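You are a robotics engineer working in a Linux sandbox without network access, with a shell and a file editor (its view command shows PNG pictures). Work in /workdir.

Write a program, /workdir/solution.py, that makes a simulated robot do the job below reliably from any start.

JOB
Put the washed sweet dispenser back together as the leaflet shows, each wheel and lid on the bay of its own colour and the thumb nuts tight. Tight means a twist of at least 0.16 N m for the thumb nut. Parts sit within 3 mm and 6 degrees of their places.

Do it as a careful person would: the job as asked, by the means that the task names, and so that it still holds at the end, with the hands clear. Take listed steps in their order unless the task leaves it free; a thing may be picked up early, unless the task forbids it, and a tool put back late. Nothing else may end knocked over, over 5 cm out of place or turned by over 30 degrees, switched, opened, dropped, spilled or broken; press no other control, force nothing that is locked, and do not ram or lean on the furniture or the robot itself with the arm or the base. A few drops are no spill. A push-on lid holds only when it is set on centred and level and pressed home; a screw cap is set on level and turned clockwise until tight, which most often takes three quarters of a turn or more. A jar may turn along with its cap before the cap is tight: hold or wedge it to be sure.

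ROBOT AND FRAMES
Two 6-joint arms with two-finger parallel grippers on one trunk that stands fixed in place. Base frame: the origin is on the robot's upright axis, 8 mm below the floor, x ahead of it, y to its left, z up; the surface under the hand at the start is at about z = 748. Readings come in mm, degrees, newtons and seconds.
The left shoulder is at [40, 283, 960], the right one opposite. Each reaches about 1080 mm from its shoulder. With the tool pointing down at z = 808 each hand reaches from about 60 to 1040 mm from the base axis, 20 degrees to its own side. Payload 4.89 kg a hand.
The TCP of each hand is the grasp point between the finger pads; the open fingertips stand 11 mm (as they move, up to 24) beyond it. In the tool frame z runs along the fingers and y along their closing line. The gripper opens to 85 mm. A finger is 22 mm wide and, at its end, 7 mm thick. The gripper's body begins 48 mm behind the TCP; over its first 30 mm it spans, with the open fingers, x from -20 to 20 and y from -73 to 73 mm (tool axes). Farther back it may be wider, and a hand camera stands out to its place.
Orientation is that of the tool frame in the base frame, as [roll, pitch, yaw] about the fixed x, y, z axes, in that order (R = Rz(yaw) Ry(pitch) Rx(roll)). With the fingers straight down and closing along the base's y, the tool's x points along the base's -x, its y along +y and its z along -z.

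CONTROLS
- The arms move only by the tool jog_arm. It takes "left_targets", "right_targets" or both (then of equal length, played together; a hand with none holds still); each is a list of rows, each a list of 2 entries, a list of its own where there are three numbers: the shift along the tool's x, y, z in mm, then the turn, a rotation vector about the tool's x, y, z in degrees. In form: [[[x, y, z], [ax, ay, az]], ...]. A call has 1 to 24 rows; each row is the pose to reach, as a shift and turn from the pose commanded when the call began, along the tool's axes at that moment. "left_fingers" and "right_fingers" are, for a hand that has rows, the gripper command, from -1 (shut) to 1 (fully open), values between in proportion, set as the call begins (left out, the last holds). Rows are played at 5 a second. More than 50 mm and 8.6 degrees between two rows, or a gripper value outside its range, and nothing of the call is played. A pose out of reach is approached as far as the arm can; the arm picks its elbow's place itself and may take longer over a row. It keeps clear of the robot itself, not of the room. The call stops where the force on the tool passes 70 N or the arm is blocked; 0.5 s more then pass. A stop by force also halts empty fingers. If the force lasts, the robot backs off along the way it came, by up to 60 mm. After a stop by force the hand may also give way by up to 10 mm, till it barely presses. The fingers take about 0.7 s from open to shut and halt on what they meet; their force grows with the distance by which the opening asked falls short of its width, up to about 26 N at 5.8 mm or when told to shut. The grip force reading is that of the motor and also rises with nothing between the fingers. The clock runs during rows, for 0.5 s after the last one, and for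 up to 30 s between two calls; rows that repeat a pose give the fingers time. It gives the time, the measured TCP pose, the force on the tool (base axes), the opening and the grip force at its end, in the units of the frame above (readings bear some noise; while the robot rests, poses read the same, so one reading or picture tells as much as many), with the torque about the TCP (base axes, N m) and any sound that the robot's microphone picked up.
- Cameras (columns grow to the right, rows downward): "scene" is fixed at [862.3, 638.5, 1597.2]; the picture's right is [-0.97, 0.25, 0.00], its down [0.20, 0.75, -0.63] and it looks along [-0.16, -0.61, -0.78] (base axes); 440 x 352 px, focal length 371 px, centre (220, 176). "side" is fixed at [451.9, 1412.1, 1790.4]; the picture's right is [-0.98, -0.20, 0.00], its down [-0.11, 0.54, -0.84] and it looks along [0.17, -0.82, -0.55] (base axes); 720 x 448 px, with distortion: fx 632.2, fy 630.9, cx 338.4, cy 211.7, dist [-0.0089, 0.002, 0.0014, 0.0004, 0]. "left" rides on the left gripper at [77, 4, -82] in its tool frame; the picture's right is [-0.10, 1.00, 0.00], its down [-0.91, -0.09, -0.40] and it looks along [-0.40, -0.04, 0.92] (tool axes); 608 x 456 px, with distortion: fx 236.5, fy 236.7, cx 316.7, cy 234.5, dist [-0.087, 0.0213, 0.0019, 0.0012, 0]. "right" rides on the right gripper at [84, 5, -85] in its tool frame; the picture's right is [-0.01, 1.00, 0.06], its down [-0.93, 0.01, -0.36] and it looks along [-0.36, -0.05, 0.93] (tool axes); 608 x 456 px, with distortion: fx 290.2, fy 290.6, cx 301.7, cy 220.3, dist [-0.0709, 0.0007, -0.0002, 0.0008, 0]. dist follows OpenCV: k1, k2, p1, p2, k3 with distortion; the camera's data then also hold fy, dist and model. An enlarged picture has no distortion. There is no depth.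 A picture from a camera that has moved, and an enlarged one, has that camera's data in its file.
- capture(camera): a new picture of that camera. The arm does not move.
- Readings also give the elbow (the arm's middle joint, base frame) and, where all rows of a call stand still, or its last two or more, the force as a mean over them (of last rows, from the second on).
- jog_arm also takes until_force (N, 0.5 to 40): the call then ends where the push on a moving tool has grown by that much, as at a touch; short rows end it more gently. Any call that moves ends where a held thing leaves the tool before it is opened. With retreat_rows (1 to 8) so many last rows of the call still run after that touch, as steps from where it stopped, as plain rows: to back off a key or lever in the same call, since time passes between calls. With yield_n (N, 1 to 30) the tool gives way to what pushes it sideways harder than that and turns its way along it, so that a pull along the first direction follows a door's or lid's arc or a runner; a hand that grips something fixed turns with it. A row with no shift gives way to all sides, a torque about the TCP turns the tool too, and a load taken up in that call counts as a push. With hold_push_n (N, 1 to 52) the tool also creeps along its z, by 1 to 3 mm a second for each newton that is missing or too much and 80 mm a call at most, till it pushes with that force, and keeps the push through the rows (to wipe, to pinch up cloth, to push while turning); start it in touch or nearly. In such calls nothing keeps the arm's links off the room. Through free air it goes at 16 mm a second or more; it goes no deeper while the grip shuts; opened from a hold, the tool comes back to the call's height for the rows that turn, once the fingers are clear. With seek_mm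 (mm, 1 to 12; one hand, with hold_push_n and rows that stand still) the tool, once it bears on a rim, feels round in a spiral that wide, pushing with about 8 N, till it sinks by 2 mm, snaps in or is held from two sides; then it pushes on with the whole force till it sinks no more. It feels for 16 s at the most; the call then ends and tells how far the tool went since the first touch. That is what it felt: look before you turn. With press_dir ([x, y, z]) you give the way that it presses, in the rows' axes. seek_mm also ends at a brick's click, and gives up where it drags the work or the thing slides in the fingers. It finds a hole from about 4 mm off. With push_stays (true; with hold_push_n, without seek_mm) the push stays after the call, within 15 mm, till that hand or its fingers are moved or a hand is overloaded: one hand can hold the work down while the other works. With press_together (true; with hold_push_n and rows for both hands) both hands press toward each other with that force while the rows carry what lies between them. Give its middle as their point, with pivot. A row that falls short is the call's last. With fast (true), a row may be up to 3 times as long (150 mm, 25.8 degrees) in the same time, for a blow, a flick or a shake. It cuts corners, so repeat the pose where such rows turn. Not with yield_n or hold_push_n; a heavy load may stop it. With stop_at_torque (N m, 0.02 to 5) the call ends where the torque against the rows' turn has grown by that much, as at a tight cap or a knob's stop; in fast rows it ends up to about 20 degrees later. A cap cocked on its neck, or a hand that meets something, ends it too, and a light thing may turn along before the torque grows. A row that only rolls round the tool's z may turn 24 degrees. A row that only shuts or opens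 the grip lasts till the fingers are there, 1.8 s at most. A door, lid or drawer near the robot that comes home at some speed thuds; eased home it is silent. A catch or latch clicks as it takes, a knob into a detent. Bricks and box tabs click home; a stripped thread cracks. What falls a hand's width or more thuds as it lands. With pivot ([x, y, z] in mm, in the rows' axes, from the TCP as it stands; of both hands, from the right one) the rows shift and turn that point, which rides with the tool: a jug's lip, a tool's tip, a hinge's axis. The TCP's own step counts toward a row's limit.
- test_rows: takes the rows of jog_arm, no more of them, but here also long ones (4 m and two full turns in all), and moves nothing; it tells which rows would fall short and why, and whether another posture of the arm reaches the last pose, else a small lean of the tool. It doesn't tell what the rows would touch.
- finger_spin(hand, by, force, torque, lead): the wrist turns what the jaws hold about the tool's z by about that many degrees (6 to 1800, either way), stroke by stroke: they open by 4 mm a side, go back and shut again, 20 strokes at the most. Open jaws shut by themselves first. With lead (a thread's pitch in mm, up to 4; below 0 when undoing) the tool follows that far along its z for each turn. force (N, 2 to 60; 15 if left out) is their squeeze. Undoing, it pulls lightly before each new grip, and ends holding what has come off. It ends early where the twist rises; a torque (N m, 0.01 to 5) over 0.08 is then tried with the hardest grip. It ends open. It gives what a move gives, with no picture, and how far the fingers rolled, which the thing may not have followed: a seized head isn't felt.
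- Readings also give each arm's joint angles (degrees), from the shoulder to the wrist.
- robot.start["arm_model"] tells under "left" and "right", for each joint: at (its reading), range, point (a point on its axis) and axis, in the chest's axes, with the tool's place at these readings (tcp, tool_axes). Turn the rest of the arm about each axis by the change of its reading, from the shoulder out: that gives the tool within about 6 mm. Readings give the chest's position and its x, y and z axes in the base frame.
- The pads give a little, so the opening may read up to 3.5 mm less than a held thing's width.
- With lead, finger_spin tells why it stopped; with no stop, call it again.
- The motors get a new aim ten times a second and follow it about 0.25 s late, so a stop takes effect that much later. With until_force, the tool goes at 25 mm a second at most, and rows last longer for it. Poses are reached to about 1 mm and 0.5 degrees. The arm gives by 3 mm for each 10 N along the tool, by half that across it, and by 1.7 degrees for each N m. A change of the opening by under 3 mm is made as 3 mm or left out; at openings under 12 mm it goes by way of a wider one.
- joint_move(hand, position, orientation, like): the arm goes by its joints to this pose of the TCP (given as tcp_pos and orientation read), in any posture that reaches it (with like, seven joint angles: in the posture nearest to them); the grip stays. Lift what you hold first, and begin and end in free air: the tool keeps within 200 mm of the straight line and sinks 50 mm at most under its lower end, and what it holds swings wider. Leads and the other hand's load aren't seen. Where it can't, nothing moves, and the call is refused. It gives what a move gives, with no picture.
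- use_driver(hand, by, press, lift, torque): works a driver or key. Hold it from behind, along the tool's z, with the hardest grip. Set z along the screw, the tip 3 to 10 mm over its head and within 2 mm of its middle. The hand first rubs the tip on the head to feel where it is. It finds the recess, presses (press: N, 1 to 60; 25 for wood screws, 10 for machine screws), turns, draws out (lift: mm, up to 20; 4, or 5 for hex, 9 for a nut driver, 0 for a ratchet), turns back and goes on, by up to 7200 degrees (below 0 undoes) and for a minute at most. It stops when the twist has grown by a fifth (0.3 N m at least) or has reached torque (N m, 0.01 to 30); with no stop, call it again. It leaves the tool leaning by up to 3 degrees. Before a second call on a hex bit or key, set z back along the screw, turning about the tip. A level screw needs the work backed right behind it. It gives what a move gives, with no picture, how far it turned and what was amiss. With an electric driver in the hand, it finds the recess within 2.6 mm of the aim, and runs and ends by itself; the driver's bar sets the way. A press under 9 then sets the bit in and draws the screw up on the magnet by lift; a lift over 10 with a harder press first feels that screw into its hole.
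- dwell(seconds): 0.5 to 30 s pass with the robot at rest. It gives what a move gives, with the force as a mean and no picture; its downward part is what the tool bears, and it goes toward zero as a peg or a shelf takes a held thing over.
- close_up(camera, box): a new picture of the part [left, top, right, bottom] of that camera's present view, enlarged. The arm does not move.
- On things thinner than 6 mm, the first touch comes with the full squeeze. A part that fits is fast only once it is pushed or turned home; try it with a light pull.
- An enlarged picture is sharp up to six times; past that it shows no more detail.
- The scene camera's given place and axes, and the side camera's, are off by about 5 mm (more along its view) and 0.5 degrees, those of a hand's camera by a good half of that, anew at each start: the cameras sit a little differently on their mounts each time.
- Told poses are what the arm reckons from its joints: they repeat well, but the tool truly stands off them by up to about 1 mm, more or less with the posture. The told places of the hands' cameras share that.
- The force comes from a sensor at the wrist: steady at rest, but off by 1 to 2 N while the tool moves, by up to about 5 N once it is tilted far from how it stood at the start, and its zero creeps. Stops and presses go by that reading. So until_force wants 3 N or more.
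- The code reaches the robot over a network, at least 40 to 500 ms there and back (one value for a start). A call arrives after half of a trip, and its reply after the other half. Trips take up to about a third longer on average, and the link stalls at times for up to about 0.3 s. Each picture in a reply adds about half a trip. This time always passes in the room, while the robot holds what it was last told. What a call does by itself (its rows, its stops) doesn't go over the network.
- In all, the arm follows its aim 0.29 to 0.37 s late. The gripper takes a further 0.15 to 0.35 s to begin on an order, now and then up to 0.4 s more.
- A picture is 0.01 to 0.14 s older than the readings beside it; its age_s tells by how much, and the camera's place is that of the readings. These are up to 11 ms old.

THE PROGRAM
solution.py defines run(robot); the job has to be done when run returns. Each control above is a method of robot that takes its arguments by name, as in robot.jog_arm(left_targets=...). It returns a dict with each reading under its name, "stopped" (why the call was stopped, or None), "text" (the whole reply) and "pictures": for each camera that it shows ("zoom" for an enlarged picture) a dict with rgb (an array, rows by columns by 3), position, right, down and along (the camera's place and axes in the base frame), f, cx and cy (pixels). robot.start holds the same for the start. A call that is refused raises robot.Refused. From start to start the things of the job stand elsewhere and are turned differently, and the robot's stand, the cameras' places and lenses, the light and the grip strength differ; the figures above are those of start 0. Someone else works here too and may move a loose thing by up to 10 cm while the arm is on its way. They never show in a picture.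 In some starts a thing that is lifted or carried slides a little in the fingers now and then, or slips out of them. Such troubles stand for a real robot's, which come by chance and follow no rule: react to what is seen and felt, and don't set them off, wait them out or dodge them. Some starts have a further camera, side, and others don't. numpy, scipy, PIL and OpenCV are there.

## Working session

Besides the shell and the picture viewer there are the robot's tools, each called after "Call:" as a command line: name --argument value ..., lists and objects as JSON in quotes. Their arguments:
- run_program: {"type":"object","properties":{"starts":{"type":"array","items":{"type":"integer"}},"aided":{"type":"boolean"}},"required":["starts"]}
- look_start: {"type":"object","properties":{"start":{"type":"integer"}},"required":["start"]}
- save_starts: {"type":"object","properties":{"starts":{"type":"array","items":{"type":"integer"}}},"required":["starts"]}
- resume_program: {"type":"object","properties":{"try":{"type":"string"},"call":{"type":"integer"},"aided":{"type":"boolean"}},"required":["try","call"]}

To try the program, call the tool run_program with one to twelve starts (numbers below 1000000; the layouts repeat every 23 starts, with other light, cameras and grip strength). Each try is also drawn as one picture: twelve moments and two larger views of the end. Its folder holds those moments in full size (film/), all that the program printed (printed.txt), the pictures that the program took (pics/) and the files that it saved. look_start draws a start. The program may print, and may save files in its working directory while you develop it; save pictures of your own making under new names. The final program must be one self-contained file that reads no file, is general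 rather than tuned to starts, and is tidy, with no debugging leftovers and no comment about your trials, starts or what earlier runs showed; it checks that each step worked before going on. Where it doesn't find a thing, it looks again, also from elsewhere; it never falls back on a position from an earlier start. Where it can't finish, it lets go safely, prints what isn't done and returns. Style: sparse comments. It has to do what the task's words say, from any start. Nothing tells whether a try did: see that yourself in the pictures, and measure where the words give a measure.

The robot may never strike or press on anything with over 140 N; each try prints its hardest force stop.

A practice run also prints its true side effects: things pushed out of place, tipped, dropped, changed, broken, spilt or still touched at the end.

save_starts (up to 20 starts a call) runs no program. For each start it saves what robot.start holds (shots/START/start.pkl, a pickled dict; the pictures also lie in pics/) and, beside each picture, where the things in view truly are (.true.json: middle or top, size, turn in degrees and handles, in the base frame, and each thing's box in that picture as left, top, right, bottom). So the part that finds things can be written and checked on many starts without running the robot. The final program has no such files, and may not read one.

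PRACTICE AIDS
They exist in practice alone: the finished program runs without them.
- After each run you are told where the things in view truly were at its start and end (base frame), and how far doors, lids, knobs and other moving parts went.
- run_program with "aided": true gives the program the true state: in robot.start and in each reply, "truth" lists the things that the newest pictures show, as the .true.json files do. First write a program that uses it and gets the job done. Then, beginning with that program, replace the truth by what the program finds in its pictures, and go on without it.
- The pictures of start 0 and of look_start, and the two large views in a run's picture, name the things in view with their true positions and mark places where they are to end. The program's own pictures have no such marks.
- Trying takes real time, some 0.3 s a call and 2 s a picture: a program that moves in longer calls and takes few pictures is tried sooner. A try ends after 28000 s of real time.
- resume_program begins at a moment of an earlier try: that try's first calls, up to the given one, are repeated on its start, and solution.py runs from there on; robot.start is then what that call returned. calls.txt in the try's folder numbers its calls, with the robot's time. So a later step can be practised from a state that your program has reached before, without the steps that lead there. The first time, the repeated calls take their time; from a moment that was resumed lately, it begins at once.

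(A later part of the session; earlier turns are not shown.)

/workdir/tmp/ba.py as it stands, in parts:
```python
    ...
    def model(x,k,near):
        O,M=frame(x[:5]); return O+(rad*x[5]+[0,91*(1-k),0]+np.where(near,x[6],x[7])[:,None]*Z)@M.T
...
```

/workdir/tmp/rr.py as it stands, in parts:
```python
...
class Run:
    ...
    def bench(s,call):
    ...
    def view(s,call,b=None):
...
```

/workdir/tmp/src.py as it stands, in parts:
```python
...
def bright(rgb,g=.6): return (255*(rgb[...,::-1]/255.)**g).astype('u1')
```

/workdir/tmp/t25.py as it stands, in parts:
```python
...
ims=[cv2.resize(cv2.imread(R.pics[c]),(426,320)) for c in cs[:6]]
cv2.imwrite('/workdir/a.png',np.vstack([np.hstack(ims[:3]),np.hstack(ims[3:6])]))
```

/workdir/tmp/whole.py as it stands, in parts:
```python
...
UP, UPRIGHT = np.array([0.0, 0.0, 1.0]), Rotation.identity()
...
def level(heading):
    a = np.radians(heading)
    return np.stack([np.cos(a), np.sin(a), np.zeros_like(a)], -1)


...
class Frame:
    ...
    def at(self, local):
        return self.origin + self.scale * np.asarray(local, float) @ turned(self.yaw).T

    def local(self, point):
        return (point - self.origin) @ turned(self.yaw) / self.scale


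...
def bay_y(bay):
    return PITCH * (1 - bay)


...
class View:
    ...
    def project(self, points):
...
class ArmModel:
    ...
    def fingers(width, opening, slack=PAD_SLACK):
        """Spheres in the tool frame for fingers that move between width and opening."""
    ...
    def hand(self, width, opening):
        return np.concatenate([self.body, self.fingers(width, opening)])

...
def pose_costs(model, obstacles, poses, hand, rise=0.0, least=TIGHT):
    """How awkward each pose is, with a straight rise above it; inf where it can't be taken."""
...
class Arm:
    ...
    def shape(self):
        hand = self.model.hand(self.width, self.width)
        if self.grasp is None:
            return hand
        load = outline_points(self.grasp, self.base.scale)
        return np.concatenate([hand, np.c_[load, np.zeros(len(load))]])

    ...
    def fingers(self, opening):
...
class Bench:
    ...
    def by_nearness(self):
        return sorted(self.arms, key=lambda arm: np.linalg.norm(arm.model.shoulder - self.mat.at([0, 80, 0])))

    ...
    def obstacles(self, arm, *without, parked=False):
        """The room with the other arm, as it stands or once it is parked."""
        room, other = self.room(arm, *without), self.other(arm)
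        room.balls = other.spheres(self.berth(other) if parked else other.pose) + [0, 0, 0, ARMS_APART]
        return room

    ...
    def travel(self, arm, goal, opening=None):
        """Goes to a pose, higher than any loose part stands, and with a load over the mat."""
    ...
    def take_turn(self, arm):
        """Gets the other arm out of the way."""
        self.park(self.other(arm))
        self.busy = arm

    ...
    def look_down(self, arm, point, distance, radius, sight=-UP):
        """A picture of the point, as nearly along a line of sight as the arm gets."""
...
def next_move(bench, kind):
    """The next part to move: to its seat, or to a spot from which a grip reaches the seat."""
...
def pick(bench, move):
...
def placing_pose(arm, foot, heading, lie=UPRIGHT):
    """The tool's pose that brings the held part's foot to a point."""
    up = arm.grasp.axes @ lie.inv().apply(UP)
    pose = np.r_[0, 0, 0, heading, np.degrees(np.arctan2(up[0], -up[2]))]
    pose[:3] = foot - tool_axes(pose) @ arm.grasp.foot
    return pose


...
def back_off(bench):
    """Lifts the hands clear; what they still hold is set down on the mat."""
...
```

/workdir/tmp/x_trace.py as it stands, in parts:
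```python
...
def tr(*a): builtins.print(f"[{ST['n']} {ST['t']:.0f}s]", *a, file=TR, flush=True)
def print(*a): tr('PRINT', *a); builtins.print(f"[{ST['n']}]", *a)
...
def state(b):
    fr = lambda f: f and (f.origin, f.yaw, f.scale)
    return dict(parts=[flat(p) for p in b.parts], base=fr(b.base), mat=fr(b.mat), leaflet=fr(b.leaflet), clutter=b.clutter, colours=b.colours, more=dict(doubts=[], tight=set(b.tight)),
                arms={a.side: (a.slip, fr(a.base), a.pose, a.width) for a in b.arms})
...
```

```bash
cd /workdir; sed -n 1,138p src/e_fit.py; cat tmp/x_tip.py; cat tmp/ed.py build.sh
```

```text
# ---------------------------------------------------------------- fitting outlines to edges

TINTS = {"red": (1, -0.5, -0.5), "yellow": (0.5, 0.5, -1), "green": (-0.5, 1, -0.5)}


def circle(centre, radius, count):
    """Edge samples: points, and directions along the edge with the inside on their left."""
    out = level(np.arange(count) * 360.0 / count)
    return np.stack([centre + radius * out, np.cross(UP, out)])


def polygon(corners, step, closed=True):
    corners = np.array(corners, float)
    sides = []
    for a, b in list(zip(corners, np.roll(corners, -1, 0)))[:None if closed else -1]:
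        count = max(2, int(np.linalg.norm(b - a) / step))
        points = a + (b - a) * (0.08 + 0.84 * (np.arange(count)[:, None] + 0.5) / count)
        sides.append(np.stack([points, np.broadcast_to(unit(b - a), points.shape)]))
    return np.concatenate(sides, 1)


def in_picture(view, points, along):
    """Pixels of edge samples, and the normals that point to their outside."""
    uv = view.project(points)
    run = unit(view.project(points + 0.5 * along) - uv)
    return uv, np.stack([-run[..., 1], run[..., 0]], -1)


def nearest_edges(view, uv, normal, reach, tint=None):
    """The strongest step within reach of each pixel; with a tint, the step out of that colour."""
    offsets = np.arange(-reach - 1.5, reach + 1.6, 0.5)
    run = np.stack([normal[:, 1], -normal[:, 0]], -1)
    profile = 0
    for aside in (-1.0, 0.0, 1.0):
        spots = ((uv + aside * run)[:, None] + offsets[:, None] * normal[:, None]).astype(np.float32)
        profile = profile + cv2.remap(view.smooth, spots[..., 0], spots[..., 1], cv2.INTER_LINEAR) / 3
    steps = profile[:, :-4] - profile[:, 4:]
    strength = np.linalg.norm(steps, axis=-1)
    if tint is not None:
        strength = np.where(tint.any(1)[:, None], np.einsum("nsc,nc->ns", steps, tint), strength)
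    rows = np.arange(len(uv))
    best = np.argmax((strength * (1 - 0.5 * (offsets[2:-2] / (reach + 1)) ** 2))[:, 1:-1], 1) + 1
    before, peak, after = (strength[rows, best + k] for k in (-1, 0, 1))
    shift = offsets[best + 2] + 0.25 * ((after - before) / np.maximum(2 * peak - before - after, 1e-6)).clip(-2, 2)
    found = (peak > 2.5 + 0.02 * profile.mean((1, 2))) & (peak > 0.97 * np.maximum(before, after))
    return uv + shift[:, None] * normal, found & view.shows(uv, reach + 2)


def fit_edges(views, outline, start, spread, reaches):
    """Adjusts parameters till outline(x), for each view (pixels, normals, tints), lies on edges.

    Gives them with the share of the samples in view that found their edge.
    """
    x = np.array(start, float)
    for reach in reaches:
        drawn = outline(x)
        matches = [nearest_edges(view, *line[:2], reach, line[2]) for view, line in zip(views, drawn)]

        def misses(trial):
            return np.concatenate([((now[0] - edge) * line[1]).sum(1)[found]
                                   for now, line, (edge, found) in zip(outline(trial), drawn, matches)] + [(trial - start) / spread])

        result = least_squares(misses, x, loss="cauchy", f_scale=max(0.4, reach / 4), x_scale=spread, max_nfev=12)
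        x = result.x
    shown = sum(view.shows(line[0], reach + 2).sum() for view, line in zip(views, drawn))
    return x, (abs(result.fun[:-len(x)]) < 1.0).sum() / max(shown, 0.5 * sum(len(line[0]) for line in drawn))


def fit_leaflet(views, leaflet):
    top, side = LEAFLET_LEAN.apply([LEAFLET_SLANT * UP, [0, LEAFLET_HALF_WIDTH, 0]])
    points, along = polygon([top + side, side, -side, top - side], 8, False)
    white = np.tile([1.0, 0, 0], (len(points), 1))

    def outline(x):
        frame = Frame(x[:3], x[3], x[4])
        return [(*in_picture(view, frame.at(points), along @ turned(frame.yaw).T), white) for view in views]

    x, share = fit_edges(views, outline, np.r_[leaflet.origin, leaflet.yaw, leaflet.scale], np.array([20, 20, 5, 3, 0.05]), (16, 10, 5, 3))
    return Frame(x[:3], x[3], x[4]) if share > 0.15 else leaflet


def dispenser_edges(eye, colours, whole):
    """Edge samples and their tints, as seen from eye in the dispenser's frame."""
    edges, tints = [], []

    def add(samples, tint=(0, 0, 0)):
        edges.append(samples)
        tints.extend([tint] * samples.shape[1])

    for bay, colour in enumerate(colours):
        y = bay_y(bay)
        ring = circle(np.array([0, y, RING_TOP]), RING_RADIUS, 48)
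        wall_shows = (unit(eye - ring[0]) * np.cross(ring[1], UP)).sum(1) > 0.08
        add(ring[:, ~wall_shows], TINTS[colour])
        if whole:
            aside = ROD_RADIUS * unit(np.cross(UP, eye - [ROD_X, y, 0]))
            for side in (-1, 1):
                add(polygon(np.array([[ROD_X, y, BLOCK_TOP], [ROD_X, y, ROD_TOP - 8]]) + side * aside, 8, False))
    if whole:
        add(polygon([[x, y, BLOCK_TOP] for x, y in ((BLOCK_FRONT, -BLOCK_END), (BLOCK_BACK, -BLOCK_END),
                                                    (BLOCK_BACK, BLOCK_END), (BLOCK_FRONT, BLOCK_END))], 9))
    return np.concatenate(edges, 1), np.array(tints, float)


def rings_in_all(views, table_z):
    """The frame and colours of the row of rings that suits all views, at whatever height that takes."""
    def agreement(guess):
        frame, colours = guess
        rings = frame.at([circle(np.array([0, bay_y(colours.index(colour)), RING_TOP - 3]), RING_RADIUS - 2, 24)[0] for colour in COLOURS])
        return sum(np.trace((np.array(colourness(rgb)) * seen).sum(2)) for rgb, seen in (view.sample(rings) for view in views))

    guesses = []
    for view in views:
        _, frame, colours = find_rings(view, table_z)
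        for more in np.arange(-0.12, 0.12, 0.004) if frame else ():
            ray = frame.origin + RING_TOP * UP - view.origin
            guesses.append((Frame(frame.origin + more * ray, frame.yaw, frame.scale * (1 + more)), colours))
    if not guesses:
        raise Trouble("the dispenser was not found")
    return max(guesses, key=agreement)


def calibrate(views, base, colours):
    """The dispenser's frame and the hand camera's slip that explain all views together."""
    x, share = np.r_[base.origin, base.yaw, base.scale, np.zeros(6)], 0.0
    spread = np.array([30, 30, 30, 10, 0.1, 3, 3, 3, 0.4, 0.4, 0.4])
    for whole, reaches in ((False, (22, 14, 8, 4)), (True, (4, 3, 2))):
        models = [dispenser_edges(Frame(x[:3], x[3], x[4]).local(view.origin), colours, whole) for view in views]

        def outline(trial):
            frame = Frame(trial[:3], trial[3], trial[4])
            return [(*in_picture(View(view.picture, trial[5:]), frame.at(points), along @ turned(frame.yaw).T), tints)
                    for view, ((points, along), tints) in zip(views, models)]

        x, share = fit_edges(views, outline, x, spread, reaches)
    return Frame(x[:3], x[3], x[4]), x[5:], share


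def tip_over(b, kind, lies):
    parts = sorted([p for p in b.parts if p.kind == kind and not p.fallen and p.bay is None], key=lambda p: min(np.linalg.norm(p.foot - a.model.shoulder) for a in b.arms))
    global better_lie
    for k, lie in enumerate(lies):
        moves = []
        for part in parts:
            for arm in b.arms:
                room = b.obstacles(arm, part, parked=True)
                side = lie.as_matrix()[1, 1] < 0.5
                for turn in range(0, 1 if part.fallen or kind == 'spout' else 360, 120 if kind == 'wheel' else 30):
                    p = replace(part, yaw=part.yaw + turn)
                    if side:
                        s = 90 * np.sign(lie.as_matrix()[1, 0]); p = replace(p, yaw=p.yaw - s, lie=Rotation.from_euler('z', s, degrees=True))
                    g = turning_grips(p, lie, b.scale)
                    cost = pose_costs(arm.model, room, on_part(p, g.grip), arm.model.hand(g.width, g.opening), g.hover) + g.cost
                    moves += [replace(g, cost=cost[i], arm=arm, grip=g.grip[i]) for i in np.argsort(cost)[:1]]
        m = cheapest(moves)
        if np.isinf(m.cost): return print('cannot tip', kind, tip_of(lie))
        plain = better_lie
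        if lies[k + 1:]: better_lie = lambda p: lies[k + 1]
        try: carry_out(b, m)
        finally: better_lie = plain
        parts = b.parts[-1:]
        REC.append(('tipped', ST['n'], flat(parts[0]))); tr('TIPPED', kind, round(tip_of(lie)), round(parts[0].yaw))
        b.examine(m.arm, np.r_[parts[0].middle(b.scale)[:2], b.table], {kind})
plain_assemble = assemble
def assemble(b):
    if not ST.get('tipped'):
        ST['tipped'] = 1
        for kind, order in (('hopper', [1, 2]), ('hopper', [1]), ('cup', [1, 2]), ('cup', [1]), ('spout', [1, 4]), ('spout', [3]), ('spout', [2]), ('wheel', [1]), ('lid', [1, 2]), ('nut', [1, 2]), ('nut', [1])):
            try: tip_over(b, kind, [LIES[kind][i] for i in order])
            except Trouble as e: print('tip', kind, e); back_off(b); b.survey()
        b.parts = [p for p in b.parts if not p.fallen]
        REC.append(('move', ST['n'], state(b))); tr('ALL TIPPED')
        raise Trouble('tipped')
    plain_assemble(b)
def sub(f,a,b):
    f=f if '/' in f else [g for g in __import__('glob').glob('/workdir/src/*.py') if g.split('/')[-1][0]==f][0]
    s=open(f).read(); assert s.count(a)==1,(f,a,s.count(a)); open(f,'w').write(s.replace(a,b))
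def between(f,a,b):
    import glob
    s=open([g for g in glob.glob('/workdir/src/*.py') if g.split('/')[-1][0]==f][0]).read(); return s[s.index(a):s.index(b,s.index(a)) if b else None]
#!/bin/bash
# usage: build.sh [tail.py]
cd /workdir
if [ -n "$1" ]; then cat $(ls src/[a-y]_*.py) "$1" > solution.py; else cat src/[a-z]_*.py > solution.py; fi
python3 -m py_compile solution.py && wc -l solution.py
```

```bash
cd /workdir && cat > tmp/b_drop.py <<'E'
def drop_on_plate(b, kind, y, rng, x=None):
    m = next_move(b, kind)
    arm = m.arm; b.take_turn(arm); pick(b, m)
    for _ in range(200):
        foot = arm.base.at([rng.uniform(-22, 8) if x is None else x, y, 0]) + rng.uniform(85, 110) * UP
        pose = placing_pose(arm, foot, rng.uniform(0, 360))
        pose[4] += rng.choice([0, 0, 25, -25, 45, -45])
        if np.isfinite(pose_costs(arm.model, b.obstacles(arm), pose[None], np.concatenate([arm.shape(), arm.model.hand(70, 70)]), least=8))[0]: break
    b.travel(arm, pose); arm.grasp = None; arm.fingers(70)
    tr('DROPPED', kind, y)
E
cat > tmp/b_drop1.py <<'E'
def assemble(b):
    rng = np.random.default_rng(int(abs(b.base.origin[0]) * 100))
    for y in (-90, 0, 90):
        try: drop_on_plate(b, rng.choice(['cup', 'spout']), y + rng.uniform(-30, 30), rng)
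        except Trouble as e: print('drop', e); back_off(b)
    arm = b.by_nearness()[0]; b.take_turn(arm)
    REC.append(('move', ST['n'], state(b)))
    for bay in range(3):
        for sight in (level(b.base.yaw - 45) - UP, 0.25 * level(b.base.yaw) - UP, level(b.base.yaw + 45) - UP):
            v = b.look_down(arm, arm.base.at([0, bay_y(bay), 25]), 280, 85, sight)
            REC.append(('plate', ST['n'], bay, v is not None, ST['truth']))
E
cat tmp/x_trace.py tmp/b_drop.py tmp/b_drop1.py > tmp/x.py; ./build.sh tmp/x.py
```

```text
2017 solution.py
```

Call:
run_program --starts '[0,2,3,7,8,10,11,13]' --aided true

```text
start 0: the program ran to its end; ended at 244 s after 101 calls; force stops 0; side effects: none; picture: runs/031_start0/film.png
truly, at the start (base frame, mm): catch cup middle [637.0, -151.0, 766.0], turned 17.0 degrees; spout middle [918.0, -112.0, 765.0], turned 17.0 degrees; portion wheel middle [916.0, -313.0, 758.0], turned 168.0 degrees; hopper middle [976.0, -8.0, 793.0], turned -56.0 degrees; hopper lid middle [630.0, -1.0, 760.0], turned -58.0 degrees; catch cup middle [903.0, 249.0, 766.0], turned 23.0 degrees; spout middle [660.0, 170.0, 765.0], turned -165.0 degrees; portion wheel middle [847.0, 167.0, 758.0], turned -92.0 degrees; hopper middle [911.0, -189.0, 793.0], turned 139.0 degrees; hopper lid middle [779.0, -233.0, 760.0], turned -115.0 degrees; catch cup middle [651.0, 91.0, 766.0], turned 9.0 degrees; spout middle [637.0, -78.0, 765.0], turned -139.0 degrees; portion wheel middle [696.0, 296.0, 758.0], turned -34.0 degrees; hopper middle [1007.0, 203.0, 793.0], turned 78.0 degrees; hopper lid middle [679.0, -273.0, 760.0], turned 142.0 degrees; thumb nut middle [793.0, 292.0, 757.0], turned -29.0 degrees
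truly, at the end (base frame, mm): catch cup middle [632.0, -151.0, 766.0], turned 15.0 degrees; spout middle [918.0, -112.0, 765.0], turned 17.0 degrees; portion wheel middle [916.0, -313.0, 758.0], turned 168.0 degrees; hopper middle [976.0, -8.0, 793.0], turned -56.0 degrees; hopper lid middle [630.0, -1.0, 760.0], turned -58.0 degrees; catch cup middle [766.0, 94.0, 781.0], turned -74.0 degrees; spout middle [736.0, -32.0, 780.0], turned -62.0 degrees; portion wheel middle [847.0, 167.0, 758.0], turned -92.0 degrees; hopper middle [911.0, -189.0, 793.0], turned 139.0 degrees; hopper lid middle [779.0, -233.0, 760.0], turned -115.0 degrees; catch cup middle [651.0, 91.0, 766.0], turned 9.0 degrees; spout middle [701.0, -182.0, 762.0], turned -49.0 degrees; portion wheel middle [696.0, 296.0, 758.0], turned -34.0 degrees; hopper middle [1007.0, 203.0, 793.0], turned 78.0 degrees; hopper lid middle [679.0, -273.0, 760.0], turned 142.0 degrees; thumb nut middle [793.0, 292.0, 757.0], turned -29.0 degrees
[101] Not done: cup of the red bay, cup of the yellow bay, cup of the green bay, spout of the red bay, spout of the yellow bay, spout of the green bay, wheel of the red bay, wheel of the yellow bay, wheel of the green bay, hopper of the red bay, hopper of the yellow bay, hopper of the green bay, lid of the red bay, lid of the yellow bay, lid of the green bay, nut of the red bay, nut of the yellow bay, nut of the green bay.
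rods [[848.0, 58.0], [832.0, -30.0], [815.0, -119.0]] yaw -100 z [775, 817, 846, 901, 951, 972]

start 2: the program ran to its end; ended at 246 s after 96 calls; force stops 0; side effects: none; picture: runs/031_start2/film.png
truly, at the start (base frame, mm): catch cup middle [386.0, -6.0, 760.0], turned 76.0 degrees; spout middle [744.0, 92.0, 758.0], turned -154.0 degrees; portion wheel middle [846.0, 106.0, 751.0], turned -167.0 degrees; hopper middle [828.0, -204.0, 787.0], turned 55.0 degrees; hopper lid middle [815.0, -82.0, 754.0], turned 128.0 degrees; catch cup middle [835.0, 24.0, 760.0], turned 176.0 degrees; spout middle [429.0, -235.0, 758.0], turned -13.0 degrees; portion wheel middle [403.0, -117.0, 751.0], turned -7.0 degrees; hopper middle [715.0, -248.0, 787.0], turned -69.0 degrees; hopper lid middle [928.0, -1.0, 754.0], turned -49.0 degrees; catch cup middle [650.0, 67.0, 760.0], turned 68.0 degrees; spout middle [352.0, -200.0, 758.0], turned 4.0 degrees; portion wheel middle [614.0, -239.0, 751.0], turned -125.0 degrees; hopper middle [972.0, -128.0, 787.0], turned 56.0 degrees; hopper lid middle [551.0, 63.0, 754.0], turned 14.0 degrees; thumb nut middle [763.0, 40.0, 750.0], turned 64.0 degrees
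truly, at the end (base frame, mm): catch cup middle [682.0, -35.0, 775.0], turned -68.0 degrees; spout middle [744.0, 92.0, 758.0], turned -154.0 degrees; portion wheel middle [846.0, 106.0, 751.0], turned -167.0 degrees; hopper middle [828.0, -204.0, 787.0], turned 55.0 degrees; hopper lid middle [815.0, -82.0, 754.0], turned 128.0 degrees; catch cup middle [835.0, 24.0, 760.0], turned 176.0 degrees; spout middle [429.0, -235.0, 758.0], turned -13.0 degrees; portion wheel middle [403.0, -117.0, 751.0], turned -7.0 degrees; hopper middle [715.0, -248.0, 787.0], turned -69.0 degrees; hopper lid middle [928.0, -1.0, 754.0], turned -49.0 degrees; catch cup middle [688.0, 109.0, 760.0], turned 68.0 degrees; spout middle [352.0, -200.0, 758.0], turned 4.0 degrees; portion wheel middle [614.0, -239.0, 751.0], turned -125.0 degrees; hopper middle [972.0, -128.0, 787.0], turned 56.0 degrees; hopper lid middle [551.0, 63.0, 754.0], turned 14.0 degrees; thumb nut middle [763.0, 40.0, 750.0], turned 64.0 degrees
[58] drop the cup is not where it was
[61] drop a cup has been moved
[96] Not done: cup of the red bay, cup of the yellow bay, cup of the green bay, spout of the red bay, spout of the yellow bay, spout of the green bay, wheel of the red bay, wheel of the yellow bay, wheel of the green bay, hopper of the red bay, hopper of the yellow bay, hopper of the green bay, lid of the red bay, lid of the yellow bay, lid of the green bay, nut of the red bay, nut of the yellow bay, nut of the green bay.
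rods [[710.0, -118.0], [620.0, -134.0], [530.0, -151.0]] yaw -170 z [767, 810, 839, 895, 946, 967]

start 3: the program ran to its end; ended at 255 s after 103 calls; force stops 0; side effects: none; picture: runs/031_start3/film.png
truly, at the start (base frame, mm): catch cup middle [445.0, -558.0, 752.0], turned -44.0 degrees; spout middle [590.0, -733.0, 751.0], turned 134.0 degrees; portion wheel middle [502.0, -656.0, 744.0], turned 132.0 degrees; hopper middle [804.0, -543.0, 778.0], turned 39.0 degrees; hopper lid middle [619.0, -199.0, 746.0], turned 123.0 degrees; catch cup middle [907.0, -395.0, 752.0], turned 102.0 degrees; spout middle [566.0, -341.0, 751.0], turned -121.0 degrees; portion wheel middle [550.0, -590.0, 744.0], turned -29.0 degrees; hopper middle [691.0, -600.0, 778.0], turned -107.0 degrees; hopper lid middle [598.0, -272.0, 746.0], turned -174.0 degrees; catch cup middle [702.0, -707.0, 752.0], turned 120.0 degrees; spout middle [511.0, -334.0, 751.0], turned -114.0 degrees; portion wheel middle [695.0, -115.0, 744.0], turned -135.0 degrees; hopper middle [956.0, -278.0, 778.0], turned -127.0 degrees; hopper lid middle [787.0, -145.0, 746.0], turned 129.0 degrees; thumb nut middle [882.0, -275.0, 743.0], turned 161.0 degrees
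truly, at the end (base frame, mm): catch cup middle [445.0, -558.0, 752.0], turned -44.0 degrees; spout middle [590.0, -733.0, 751.0], turned 134.0 degrees; portion wheel middle [502.0, -656.0, 744.0], turned 132.0 degrees; hopper middle [804.0, -543.0, 778.0], turned 39.0 degrees; hopper lid middle [619.0, -199.0, 746.0], turned 123.0 degrees; catch cup middle [907.0, -395.0, 752.0], turned 102.0 degrees; spout middle [675.0, -342.0, 763.0], turned -146.0 degrees; portion wheel middle [550.0, -590.0, 744.0], turned -29.0 degrees; hopper middle [691.0, -600.0, 778.0], turned -107.0 degrees; hopper lid middle [598.0, -270.0, 746.0], turned -174.0 degrees; catch cup middle [581.0, -473.0, 766.0], turned 117.0 degrees; spout middle [615.0, -333.0, 753.0], turned 141.0 degrees; portion wheel middle [695.0, -115.0, 744.0], turned -135.0 degrees; hopper middle [956.0, -278.0, 778.0], turned -127.0 degrees; hopper lid middle [787.0, -145.0, 746.0], turned 129.0 degrees; thumb nut middle [882.0, -275.0, 743.0], turned 161.0 degrees
[103] Not done: cup of the red bay, cup of the yellow bay, cup of the green bay, spout of the red bay, spout of the yellow bay, spout of the green bay, wheel of the red bay, wheel of the yellow bay, wheel of the green bay, hopper of the red bay, hopper of the yellow bay, hopper of the green bay, lid of the red bay, lid of the yellow bay, lid of the green bay, nut of the red bay, nut of the yellow bay, nut of the green bay.
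rods [[761.0, -375.0], [704.0, -440.0], [647.0, -506.0]] yaw -131 z [760, 801, 829, 882, 930, 950]

start 7: the program ran to its end; ended at 269 s after 101 calls; force stops 0; side effects: none; picture: runs/031_start7/film.png
truly, at the start (base frame, mm): catch cup middle [697.0, -806.0, 752.0], turned -47.0 degrees; spout middle [556.0, -291.0, 750.0], turned -125.0 degrees; portion wheel middle [764.0, -553.0, 743.0], turned -65.0 degrees; hopper middle [852.0, -371.0, 779.0], turned 123.0 degrees; hopper lid middle [745.0, -268.0, 745.0], turned 174.0 degrees; catch cup middle [829.0, -169.0, 752.0], turned -87.0 degrees; spout middle [519.0, -362.0, 750.0], turned -112.0 degrees; portion wheel middle [614.0, -196.0, 743.0], turned -17.0 degrees; hopper middle [619.0, -654.0, 779.0], turned -154.0 degrees; hopper lid middle [424.0, -534.0, 745.0], turned 168.0 degrees; catch cup middle [471.0, -651.0, 752.0], turned 129.0 degrees; spout middle [479.0, -412.0, 750.0], turned -93.0 degrees; portion wheel middle [757.0, -108.0, 743.0], turned 99.0 degrees; hopper middle [889.0, -285.0, 779.0], turned 126.0 degrees; hopper lid middle [528.0, -702.0, 745.0], turned -134.0 degrees; thumb nut middle [660.0, -114.0, 742.0], turned 73.0 degrees
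truly, at the end (base frame, mm): catch cup middle [697.0, -806.0, 752.0], turned -47.0 degrees; spout middle [626.0, -415.0, 760.0], turned -137.0 degrees; portion wheel middle [764.0, -553.0, 743.0], turned -65.0 degrees; hopper middle [852.0, -371.0, 779.0], turned 123.0 degrees; hopper lid middle [745.0, -268.0, 745.0], turned 174.0 degrees; catch cup middle [829.0, -169.0, 752.0], turned -87.0 degrees; spout middle [684.0, -246.0, 747.0], turned 53.0 degrees; portion wheel middle [614.0, -196.0, 743.0], turned -17.0 degrees; hopper middle [619.0, -654.0, 779.0], turned -154.0 degrees; hopper lid middle [424.0, -534.0, 745.0], turned 168.0 degrees; catch cup middle [556.0, -544.0, 764.0], turned 132.0 degrees; spout middle [479.0, -412.0, 750.0], turned -93.0 degrees; portion wheel middle [757.0, -108.0, 743.0], turned 99.0 degrees; hopper middle [889.0, -285.0, 779.0], turned 126.0 degrees; hopper lid middle [528.0, -702.0, 745.0], turned -134.0 degrees; thumb nut middle [660.0, -114.0, 742.0], turned 73.0 degrees
[101] Not done: cup of the red bay, cup of the yellow bay, cup of the green bay, spout of the red bay, spout of the yellow bay, spout of the green bay, wheel of the red bay, wheel of the yellow bay, wheel of the green bay, hopper of the red bay, hopper of the yellow bay, hopper of the green bay, lid of the red bay, lid of the yellow bay, lid of the green bay, nut of the red bay, nut of the yellow bay, nut of the green bay.
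rods [[712.0, -364.0], [684.0, -452.0], [657.0, -539.0]] yaw -107 z [761, 804, 833, 889, 939, 961]

start 8: the program ran to its end; ended at 268 s after 101 calls; force stops 0; side effects: none; picture: runs/031_start8/film.png
truly, at the start (base frame, mm): catch cup middle [635.0, -180.0, 753.0], turned 172.0 degrees; spout middle [690.0, -70.0, 752.0], turned 148.0 degrees; portion wheel middle [777.0, 119.0, 746.0], turned 163.0 degrees; hopper middle [977.0, -28.0, 778.0], turned -152.0 degrees; hopper lid middle [880.0, -228.0, 748.0], turned 102.0 degrees; catch cup middle [643.0, 2.0, 753.0], turned 73.0 degrees; spout middle [884.0, -361.0, 752.0], turned -95.0 degrees; portion wheel middle [601.0, -357.0, 746.0], turned -134.0 degrees; hopper middle [901.0, -152.0, 778.0], turned 144.0 degrees; hopper lid middle [579.0, -262.0, 748.0], turned 153.0 degrees; catch cup middle [695.0, -341.0, 753.0], turned -104.0 degrees; spout middle [895.0, 146.0, 752.0], turned 160.0 degrees; portion wheel middle [659.0, 75.0, 746.0], turned -36.0 degrees; hopper middle [954.0, 92.0, 778.0], turned -143.0 degrees; hopper lid middle [982.0, 158.0, 748.0], turned 157.0 degrees; thumb nut middle [678.0, 232.0, 745.0], turned -122.0 degrees
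truly, at the end (base frame, mm): catch cup middle [643.0, -47.0, 757.0], turned -153.0 degrees; spout middle [686.0, -74.0, 752.0], turned 151.0 degrees; portion wheel middle [777.0, 119.0, 746.0], turned 163.0 degrees; hopper middle [977.0, -28.0, 778.0], turned -152.0 degrees; hopper lid middle [880.0, -228.0, 748.0], turned 102.0 degrees; catch cup middle [643.0, 2.0, 753.0], turned 73.0 degrees; spout middle [740.0, -122.0, 766.0], turned -34.0 degrees; portion wheel middle [601.0, -357.0, 746.0], turned -134.0 degrees; hopper middle [901.0, -152.0, 778.0], turned 144.0 degrees; hopper lid middle [579.0, -262.0, 748.0], turned 153.0 degrees; catch cup middle [794.0, 1.0, 761.0], turned -63.0 degrees; spout middle [895.0, 146.0, 752.0], turned 160.0 degrees; portion wheel middle [659.0, 75.0, 746.0], turned -36.0 degrees; hopper middle [954.0, 92.0, 778.0], turned -143.0 degrees; hopper lid middle [982.0, 158.0, 748.0], turned 157.0 degrees; thumb nut middle [678.0, 232.0, 745.0], turned -122.0 degrees
[101] Not done: cup of the red bay, cup of the yellow bay, cup of the green bay, spout of the red bay, spout of the yellow bay, spout of the green bay, wheel of the red bay, wheel of the yellow bay, wheel of the green bay, hopper of the red bay, hopper of the yellow bay, hopper of the green bay, lid of the red bay, lid of the yellow bay, lid of the green bay, nut of the red bay, nut of the yellow bay, nut of the green bay.
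rods [[859.0, -26.0], [828.0, -102.0], [797.0, -178.0]] yaw -112 z [763, 801, 827, 877, 922, 941]

start 10: the program ran to its end; ended at 256 s after 101 calls; force stops 0; side effects: none; picture: runs/031_start10/film.png
truly, at the start (base frame, mm): catch cup middle [631.0, -141.0, 758.0], turned 38.0 degrees; spout middle [692.0, 178.0, 757.0], turned -157.0 degrees; portion wheel middle [938.0, 156.0, 750.0], turned 34.0 degrees; hopper middle [982.0, -151.0, 783.0], turned -169.0 degrees; hopper lid middle [409.0, 105.0, 752.0], turned 18.0 degrees; catch cup middle [836.0, -148.0, 758.0], turned -92.0 degrees; spout middle [656.0, 142.0, 757.0], turned -163.0 degrees; portion wheel middle [867.0, 49.0, 750.0], turned 120.0 degrees; hopper middle [496.0, -111.0, 783.0], turned 164.0 degrees; hopper lid middle [492.0, 136.0, 752.0], turned 27.0 degrees; catch cup middle [564.0, 118.0, 758.0], turned 158.0 degrees; spout middle [352.0, -79.0, 757.0], turned 14.0 degrees; portion wheel middle [726.0, -147.0, 750.0], turned -143.0 degrees; hopper middle [916.0, -95.0, 783.0], turned 101.0 degrees; hopper lid middle [442.0, -320.0, 752.0], turned 18.0 degrees; thumb nut middle [877.0, 224.0, 749.0], turned -49.0 degrees
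truly, at the end (base frame, mm): catch cup middle [631.0, -141.0, 758.0], turned 38.0 degrees; spout middle [688.0, 106.0, 757.0], turned -10.0 degrees; portion wheel middle [938.0, 156.0, 750.0], turned 34.0 degrees; hopper middle [982.0, -151.0, 783.0], turned -169.0 degrees; hopper lid middle [409.0, 105.0, 752.0], turned 18.0 degrees; catch cup middle [836.0, -148.0, 758.0], turned -92.0 degrees; spout middle [653.0, 143.0, 757.0], turned -165.0 degrees; portion wheel middle [867.0, 49.0, 750.0], turned 120.0 degrees; hopper middle [496.0, -111.0, 783.0], turned 164.0 degrees; hopper lid middle [492.0, 136.0, 752.0], turned 27.0 degrees; catch cup middle [546.0, 66.0, 758.0], turned -103.0 degrees; spout middle [656.0, 30.0, 768.0], turned -13.0 degrees; portion wheel middle [726.0, -147.0, 750.0], turned -143.0 degrees; hopper middle [916.0, -95.0, 783.0], turned 101.0 degrees; hopper lid middle [442.0, -320.0, 752.0], turned 18.0 degrees; thumb nut middle [877.0, 224.0, 749.0], turned -49.0 degrees
[101] Not done: cup of the red bay, cup of the yellow bay, cup of the green bay, spout of the red bay, spout of the yellow bay, spout of the green bay, wheel of the red bay, wheel of the yellow bay, wheel of the green bay, hopper of the red bay, hopper of the yellow bay, hopper of the green bay, lid of the red bay, lid of the yellow bay, lid of the green bay, nut of the red bay, nut of the yellow bay, nut of the green bay.
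rods [[753.0, -12.0], [672.0, -31.0], [591.0, -51.0]] yaw -166 z [766, 806, 832, 883, 929, 948]

start 11: the program ran to its end; ended at 317 s after 106 calls; force stops 0; side effects: none; picture: runs/031_start11/film.png
truly, at the start (base frame, mm): catch cup middle [679.0, -128.0, 751.0], turned -158.0 degrees; spout middle [881.0, -151.0, 750.0], turned 150.0 degrees; portion wheel middle [684.0, 419.0, 743.0], turned -134.0 degrees; hopper middle [943.0, 172.0, 775.0], turned -148.0 degrees; hopper lid middle [603.0, 241.0, 746.0], turned 70.0 degrees; catch cup middle [574.0, 406.0, 751.0], turned 92.0 degrees; spout middle [633.0, 130.0, 750.0], turned -72.0 degrees; portion wheel middle [671.0, 325.0, 743.0], turned -169.0 degrees; hopper middle [871.0, 343.0, 775.0], turned -179.0 degrees; hopper lid middle [839.0, -31.0, 746.0], turned -174.0 degrees; catch cup middle [651.0, 199.0, 751.0], turned 39.0 degrees; spout middle [628.0, -4.0, 750.0], turned -73.0 degrees; portion wheel middle [916.0, -4.0, 743.0], turned 5.0 degrees; hopper middle [836.0, 452.0, 775.0], turned -147.0 degrees; hopper lid middle [1061.0, -97.0, 746.0], turned 126.0 degrees; thumb nut middle [586.0, 153.0, 742.0], turned 151.0 degrees
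truly, at the end (base frame, mm): catch cup middle [696.0, 76.0, 764.0], turned 59.0 degrees; spout middle [881.0, -151.0, 750.0], turned 150.0 degrees; portion wheel middle [684.0, 419.0, 743.0], turned -134.0 degrees; hopper middle [943.0, 172.0, 775.0], turned -148.0 degrees; hopper lid middle [603.0, 241.0, 746.0], turned 70.0 degrees; catch cup middle [574.0, 406.0, 751.0], turned 92.0 degrees; spout middle [713.0, 310.0, 747.0], turned 171.0 degrees; portion wheel middle [670.0, 325.0, 743.0], turned -169.0 degrees; hopper middle [871.0, 343.0, 775.0], turned -179.0 degrees; hopper lid middle [839.0, -31.0, 746.0], turned -174.0 degrees; catch cup middle [651.0, 199.0, 751.0], turned 39.0 degrees; spout middle [730.0, 209.0, 752.0], turned -17.0 degrees; portion wheel middle [916.0, -4.0, 743.0], turned 5.0 degrees; hopper middle [836.0, 452.0, 775.0], turned -147.0 degrees; hopper lid middle [1061.0, -97.0, 746.0], turned 126.0 degrees; thumb nut middle [586.0, 153.0, 742.0], turned 151.0 degrees
[106] Not done: cup of the red bay, cup of the yellow bay, cup of the green bay, spout of the red bay, spout of the yellow bay, spout of the green bay, wheel of the red bay, wheel of the yellow bay, wheel of the green bay, hopper of the red bay, hopper of the yellow bay, hopper of the green bay, lid of the red bay, lid of the yellow bay, lid of the green bay, nut of the red bay, nut of the yellow bay, nut of the green bay.
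rods [[835.0, 221.0], [811.0, 144.0], [787.0, 67.0]] yaw -107 z [759, 796, 822, 871, 915, 934]

start 13: the program ran to its end; ended at 276 s after 99 calls; force stops 0; side effects: none; picture: runs/031_start13/film.png
truly, at the start (base frame, mm): catch cup middle [622.0, -286.0, 759.0], turned 64.0 degrees; spout middle [439.0, -195.0, 758.0], turned -27.0 degrees; portion wheel middle [506.0, -203.0, 751.0], turned 107.0 degrees; hopper middle [1018.0, 102.0, 784.0], turned 178.0 degrees; hopper lid middle [530.0, -309.0, 753.0], turned 6.0 degrees; catch cup middle [758.0, -234.0, 759.0], turned 117.0 degrees; spout middle [707.0, 46.0, 758.0], turned -154.0 degrees; portion wheel middle [961.0, -168.0, 751.0], turned 29.0 degrees; hopper middle [545.0, -31.0, 784.0], turned 70.0 degrees; hopper lid middle [864.0, -269.0, 753.0], turned 117.0 degrees; catch cup middle [759.0, 17.0, 759.0], turned -96.0 degrees; spout middle [664.0, -20.0, 758.0], turned -167.0 degrees; portion wheel middle [458.0, -19.0, 751.0], turned 169.0 degrees; hopper middle [1076.0, -320.0, 784.0], turned -154.0 degrees; hopper lid middle [912.0, -72.0, 753.0], turned -164.0 degrees; thumb nut middle [865.0, 75.0, 750.0], turned -33.0 degrees
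truly, at the end (base frame, mm): catch cup middle [644.0, -108.0, 774.0], turned 51.0 degrees; spout middle [439.0, -195.0, 758.0], turned -27.0 degrees; portion wheel middle [506.0, -203.0, 751.0], turned 107.0 degrees; hopper middle [1018.0, 102.0, 784.0], turned 178.0 degrees; hopper lid middle [530.0, -309.0, 753.0], turned 6.0 degrees; catch cup middle [758.0, -234.0, 759.0], turned 117.0 degrees; spout middle [705.0, 47.0, 758.0], turned -153.0 degrees; portion wheel middle [961.0, -168.0, 751.0], turned 29.0 degrees; hopper middle [545.0, -31.0, 784.0], turned 70.0 degrees; hopper lid middle [864.0, -269.0, 753.0], turned 117.0 degrees; catch cup middle [729.0, -77.0, 773.0], turned -15.0 degrees; spout middle [742.0, 28.0, 755.0], turned 68.0 degrees; portion wheel middle [458.0, -19.0, 751.0], turned 169.0 degrees; hopper middle [1076.0, -320.0, 784.0], turned -154.0 degrees; hopper lid middle [912.0, -72.0, 753.0], turned -164.0 degrees; thumb nut middle [865.0, 75.0, 750.0], turned -33.0 degrees
[99] Not done: cup of the red bay, cup of the yellow bay, cup of the green bay, spout of the red bay, spout of the yellow bay, spout of the green bay, wheel of the red bay, wheel of the yellow bay, wheel of the green bay, hopper of the red bay, hopper of the yellow bay, hopper of the green bay, lid of the red bay, lid of the yellow bay, lid of the green bay, nut of the red bay, nut of the yellow bay, nut of the green bay.
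rods [[811.0, -145.0], [728.0, -160.0], [646.0, -176.0]] yaw -169 z [767, 806, 833, 884, 931, 951]
```

```bash
cd /workdir/tmp; cat > t27.py <<'E'
from rr import *
np.set_printoptions(suppress=True,precision=0)
ims=[]; cases=[]
for n in (0,2,3,7,8,10,11,13):
    R=Run(f'031_start{n}'); P=[r for r in R.rec if r[0]=='plate']; b=R.bench(P[0][1])
    seen=[]
    for r in P:
        T=r[4]; T=T['things'] if isinstance(T,dict) else T
        for t in T:
            l=b.base.local(np.array(t['centre']))
            if -62<l[0]<60 and abs(l[1])<165 and not any(np.linalg.norm(l-s)<5 for s in seen):
                seen.append(l); bay=int(np.clip(round(1-l[1]/90),0,2))
                print(n,t['name'][-5:],l,'tilt',t.get('tilt'),'yaw',t.get('yaw'),'bay',bay)
                c=[q[1] for q in P if q[2]==bay][1]; _,a,v=R.view(c,b); u=v.project(np.array(t['centre'])).astype(int)
                im=np.pad(bright(v.rgb,.7),((150,150),(150,150),(0,0)))[u[1]+20:u[1]+280,u[0]+20:u[0]+280].copy(); cv2.putText(im,f'{len(cases)}',(5,20),0,.7,(0,0,255),2); ims.append(cv2.resize(im,(210,210)))
                cases.append((n,bay,t))
print(t)
pickle.dump(cases,open('plate_cases.pkl','wb'))
while len(ims)%6: ims.append(ims[0]*0)
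cv2.imwrite('/workdir/a.png',np.vstack([np.hstack(ims[i:i+6]) for i in range(0,len(ims),6)]))
E
python3 t27.py 2>&1 | tail -30
```

```text
0 h cup [-11. 110.  33.] tilt 0 yaw -74.0 bay 0
0 spout [-17. -19.  32.] tilt 0 yaw -62.0 bay 1
2 h cup [-9. 78. 35.] tilt 0 yaw -68.0 bay 0
3 spout [-13.  57.  30.] tilt 26 yaw -146.0 bay 0
3 h cup [   2. -110.   33.] tilt 0 yaw 117.0 bay 2
7 spout [11. 17. 26.] tilt 90 yaw -137.0 bay 1
7 h cup [ -16. -125.   30.] tilt 13 yaw 132.0 bay 2
8 spout [ -5. -57.  31.] tilt 25 yaw -34.0 bay 2
8 h cup [-1. 91. 25.] tilt 0 yaw -63.0 bay 0
10 h cup [ -58. -108.   18.] tilt 0 yaw -103.0 bay 2
10 spout [ 8. -1. 29.] tilt 14 yaw -13.0 bay 1
11 h cup [ -24. -111.   33.] tilt 19 yaw 59.0 bay 2
11 spout [-32.  43.  19.] tilt 90 yaw -17.0 bay 1
13 h cup [  5. -78.  35.] tilt 66 yaw 51.0 bay 2
13 h cup [-11.  17.  34.] tilt 0 yaw -15.0 bay 1
{'name': 'thumb nut', 'centre': [865.0, 75.0, 750.0], 'size': [30.0, 30.0, 16.0], 'yaw': -33.0, 'tilt': 0, 'foot_top_z': [742.0, 758.0]}
```

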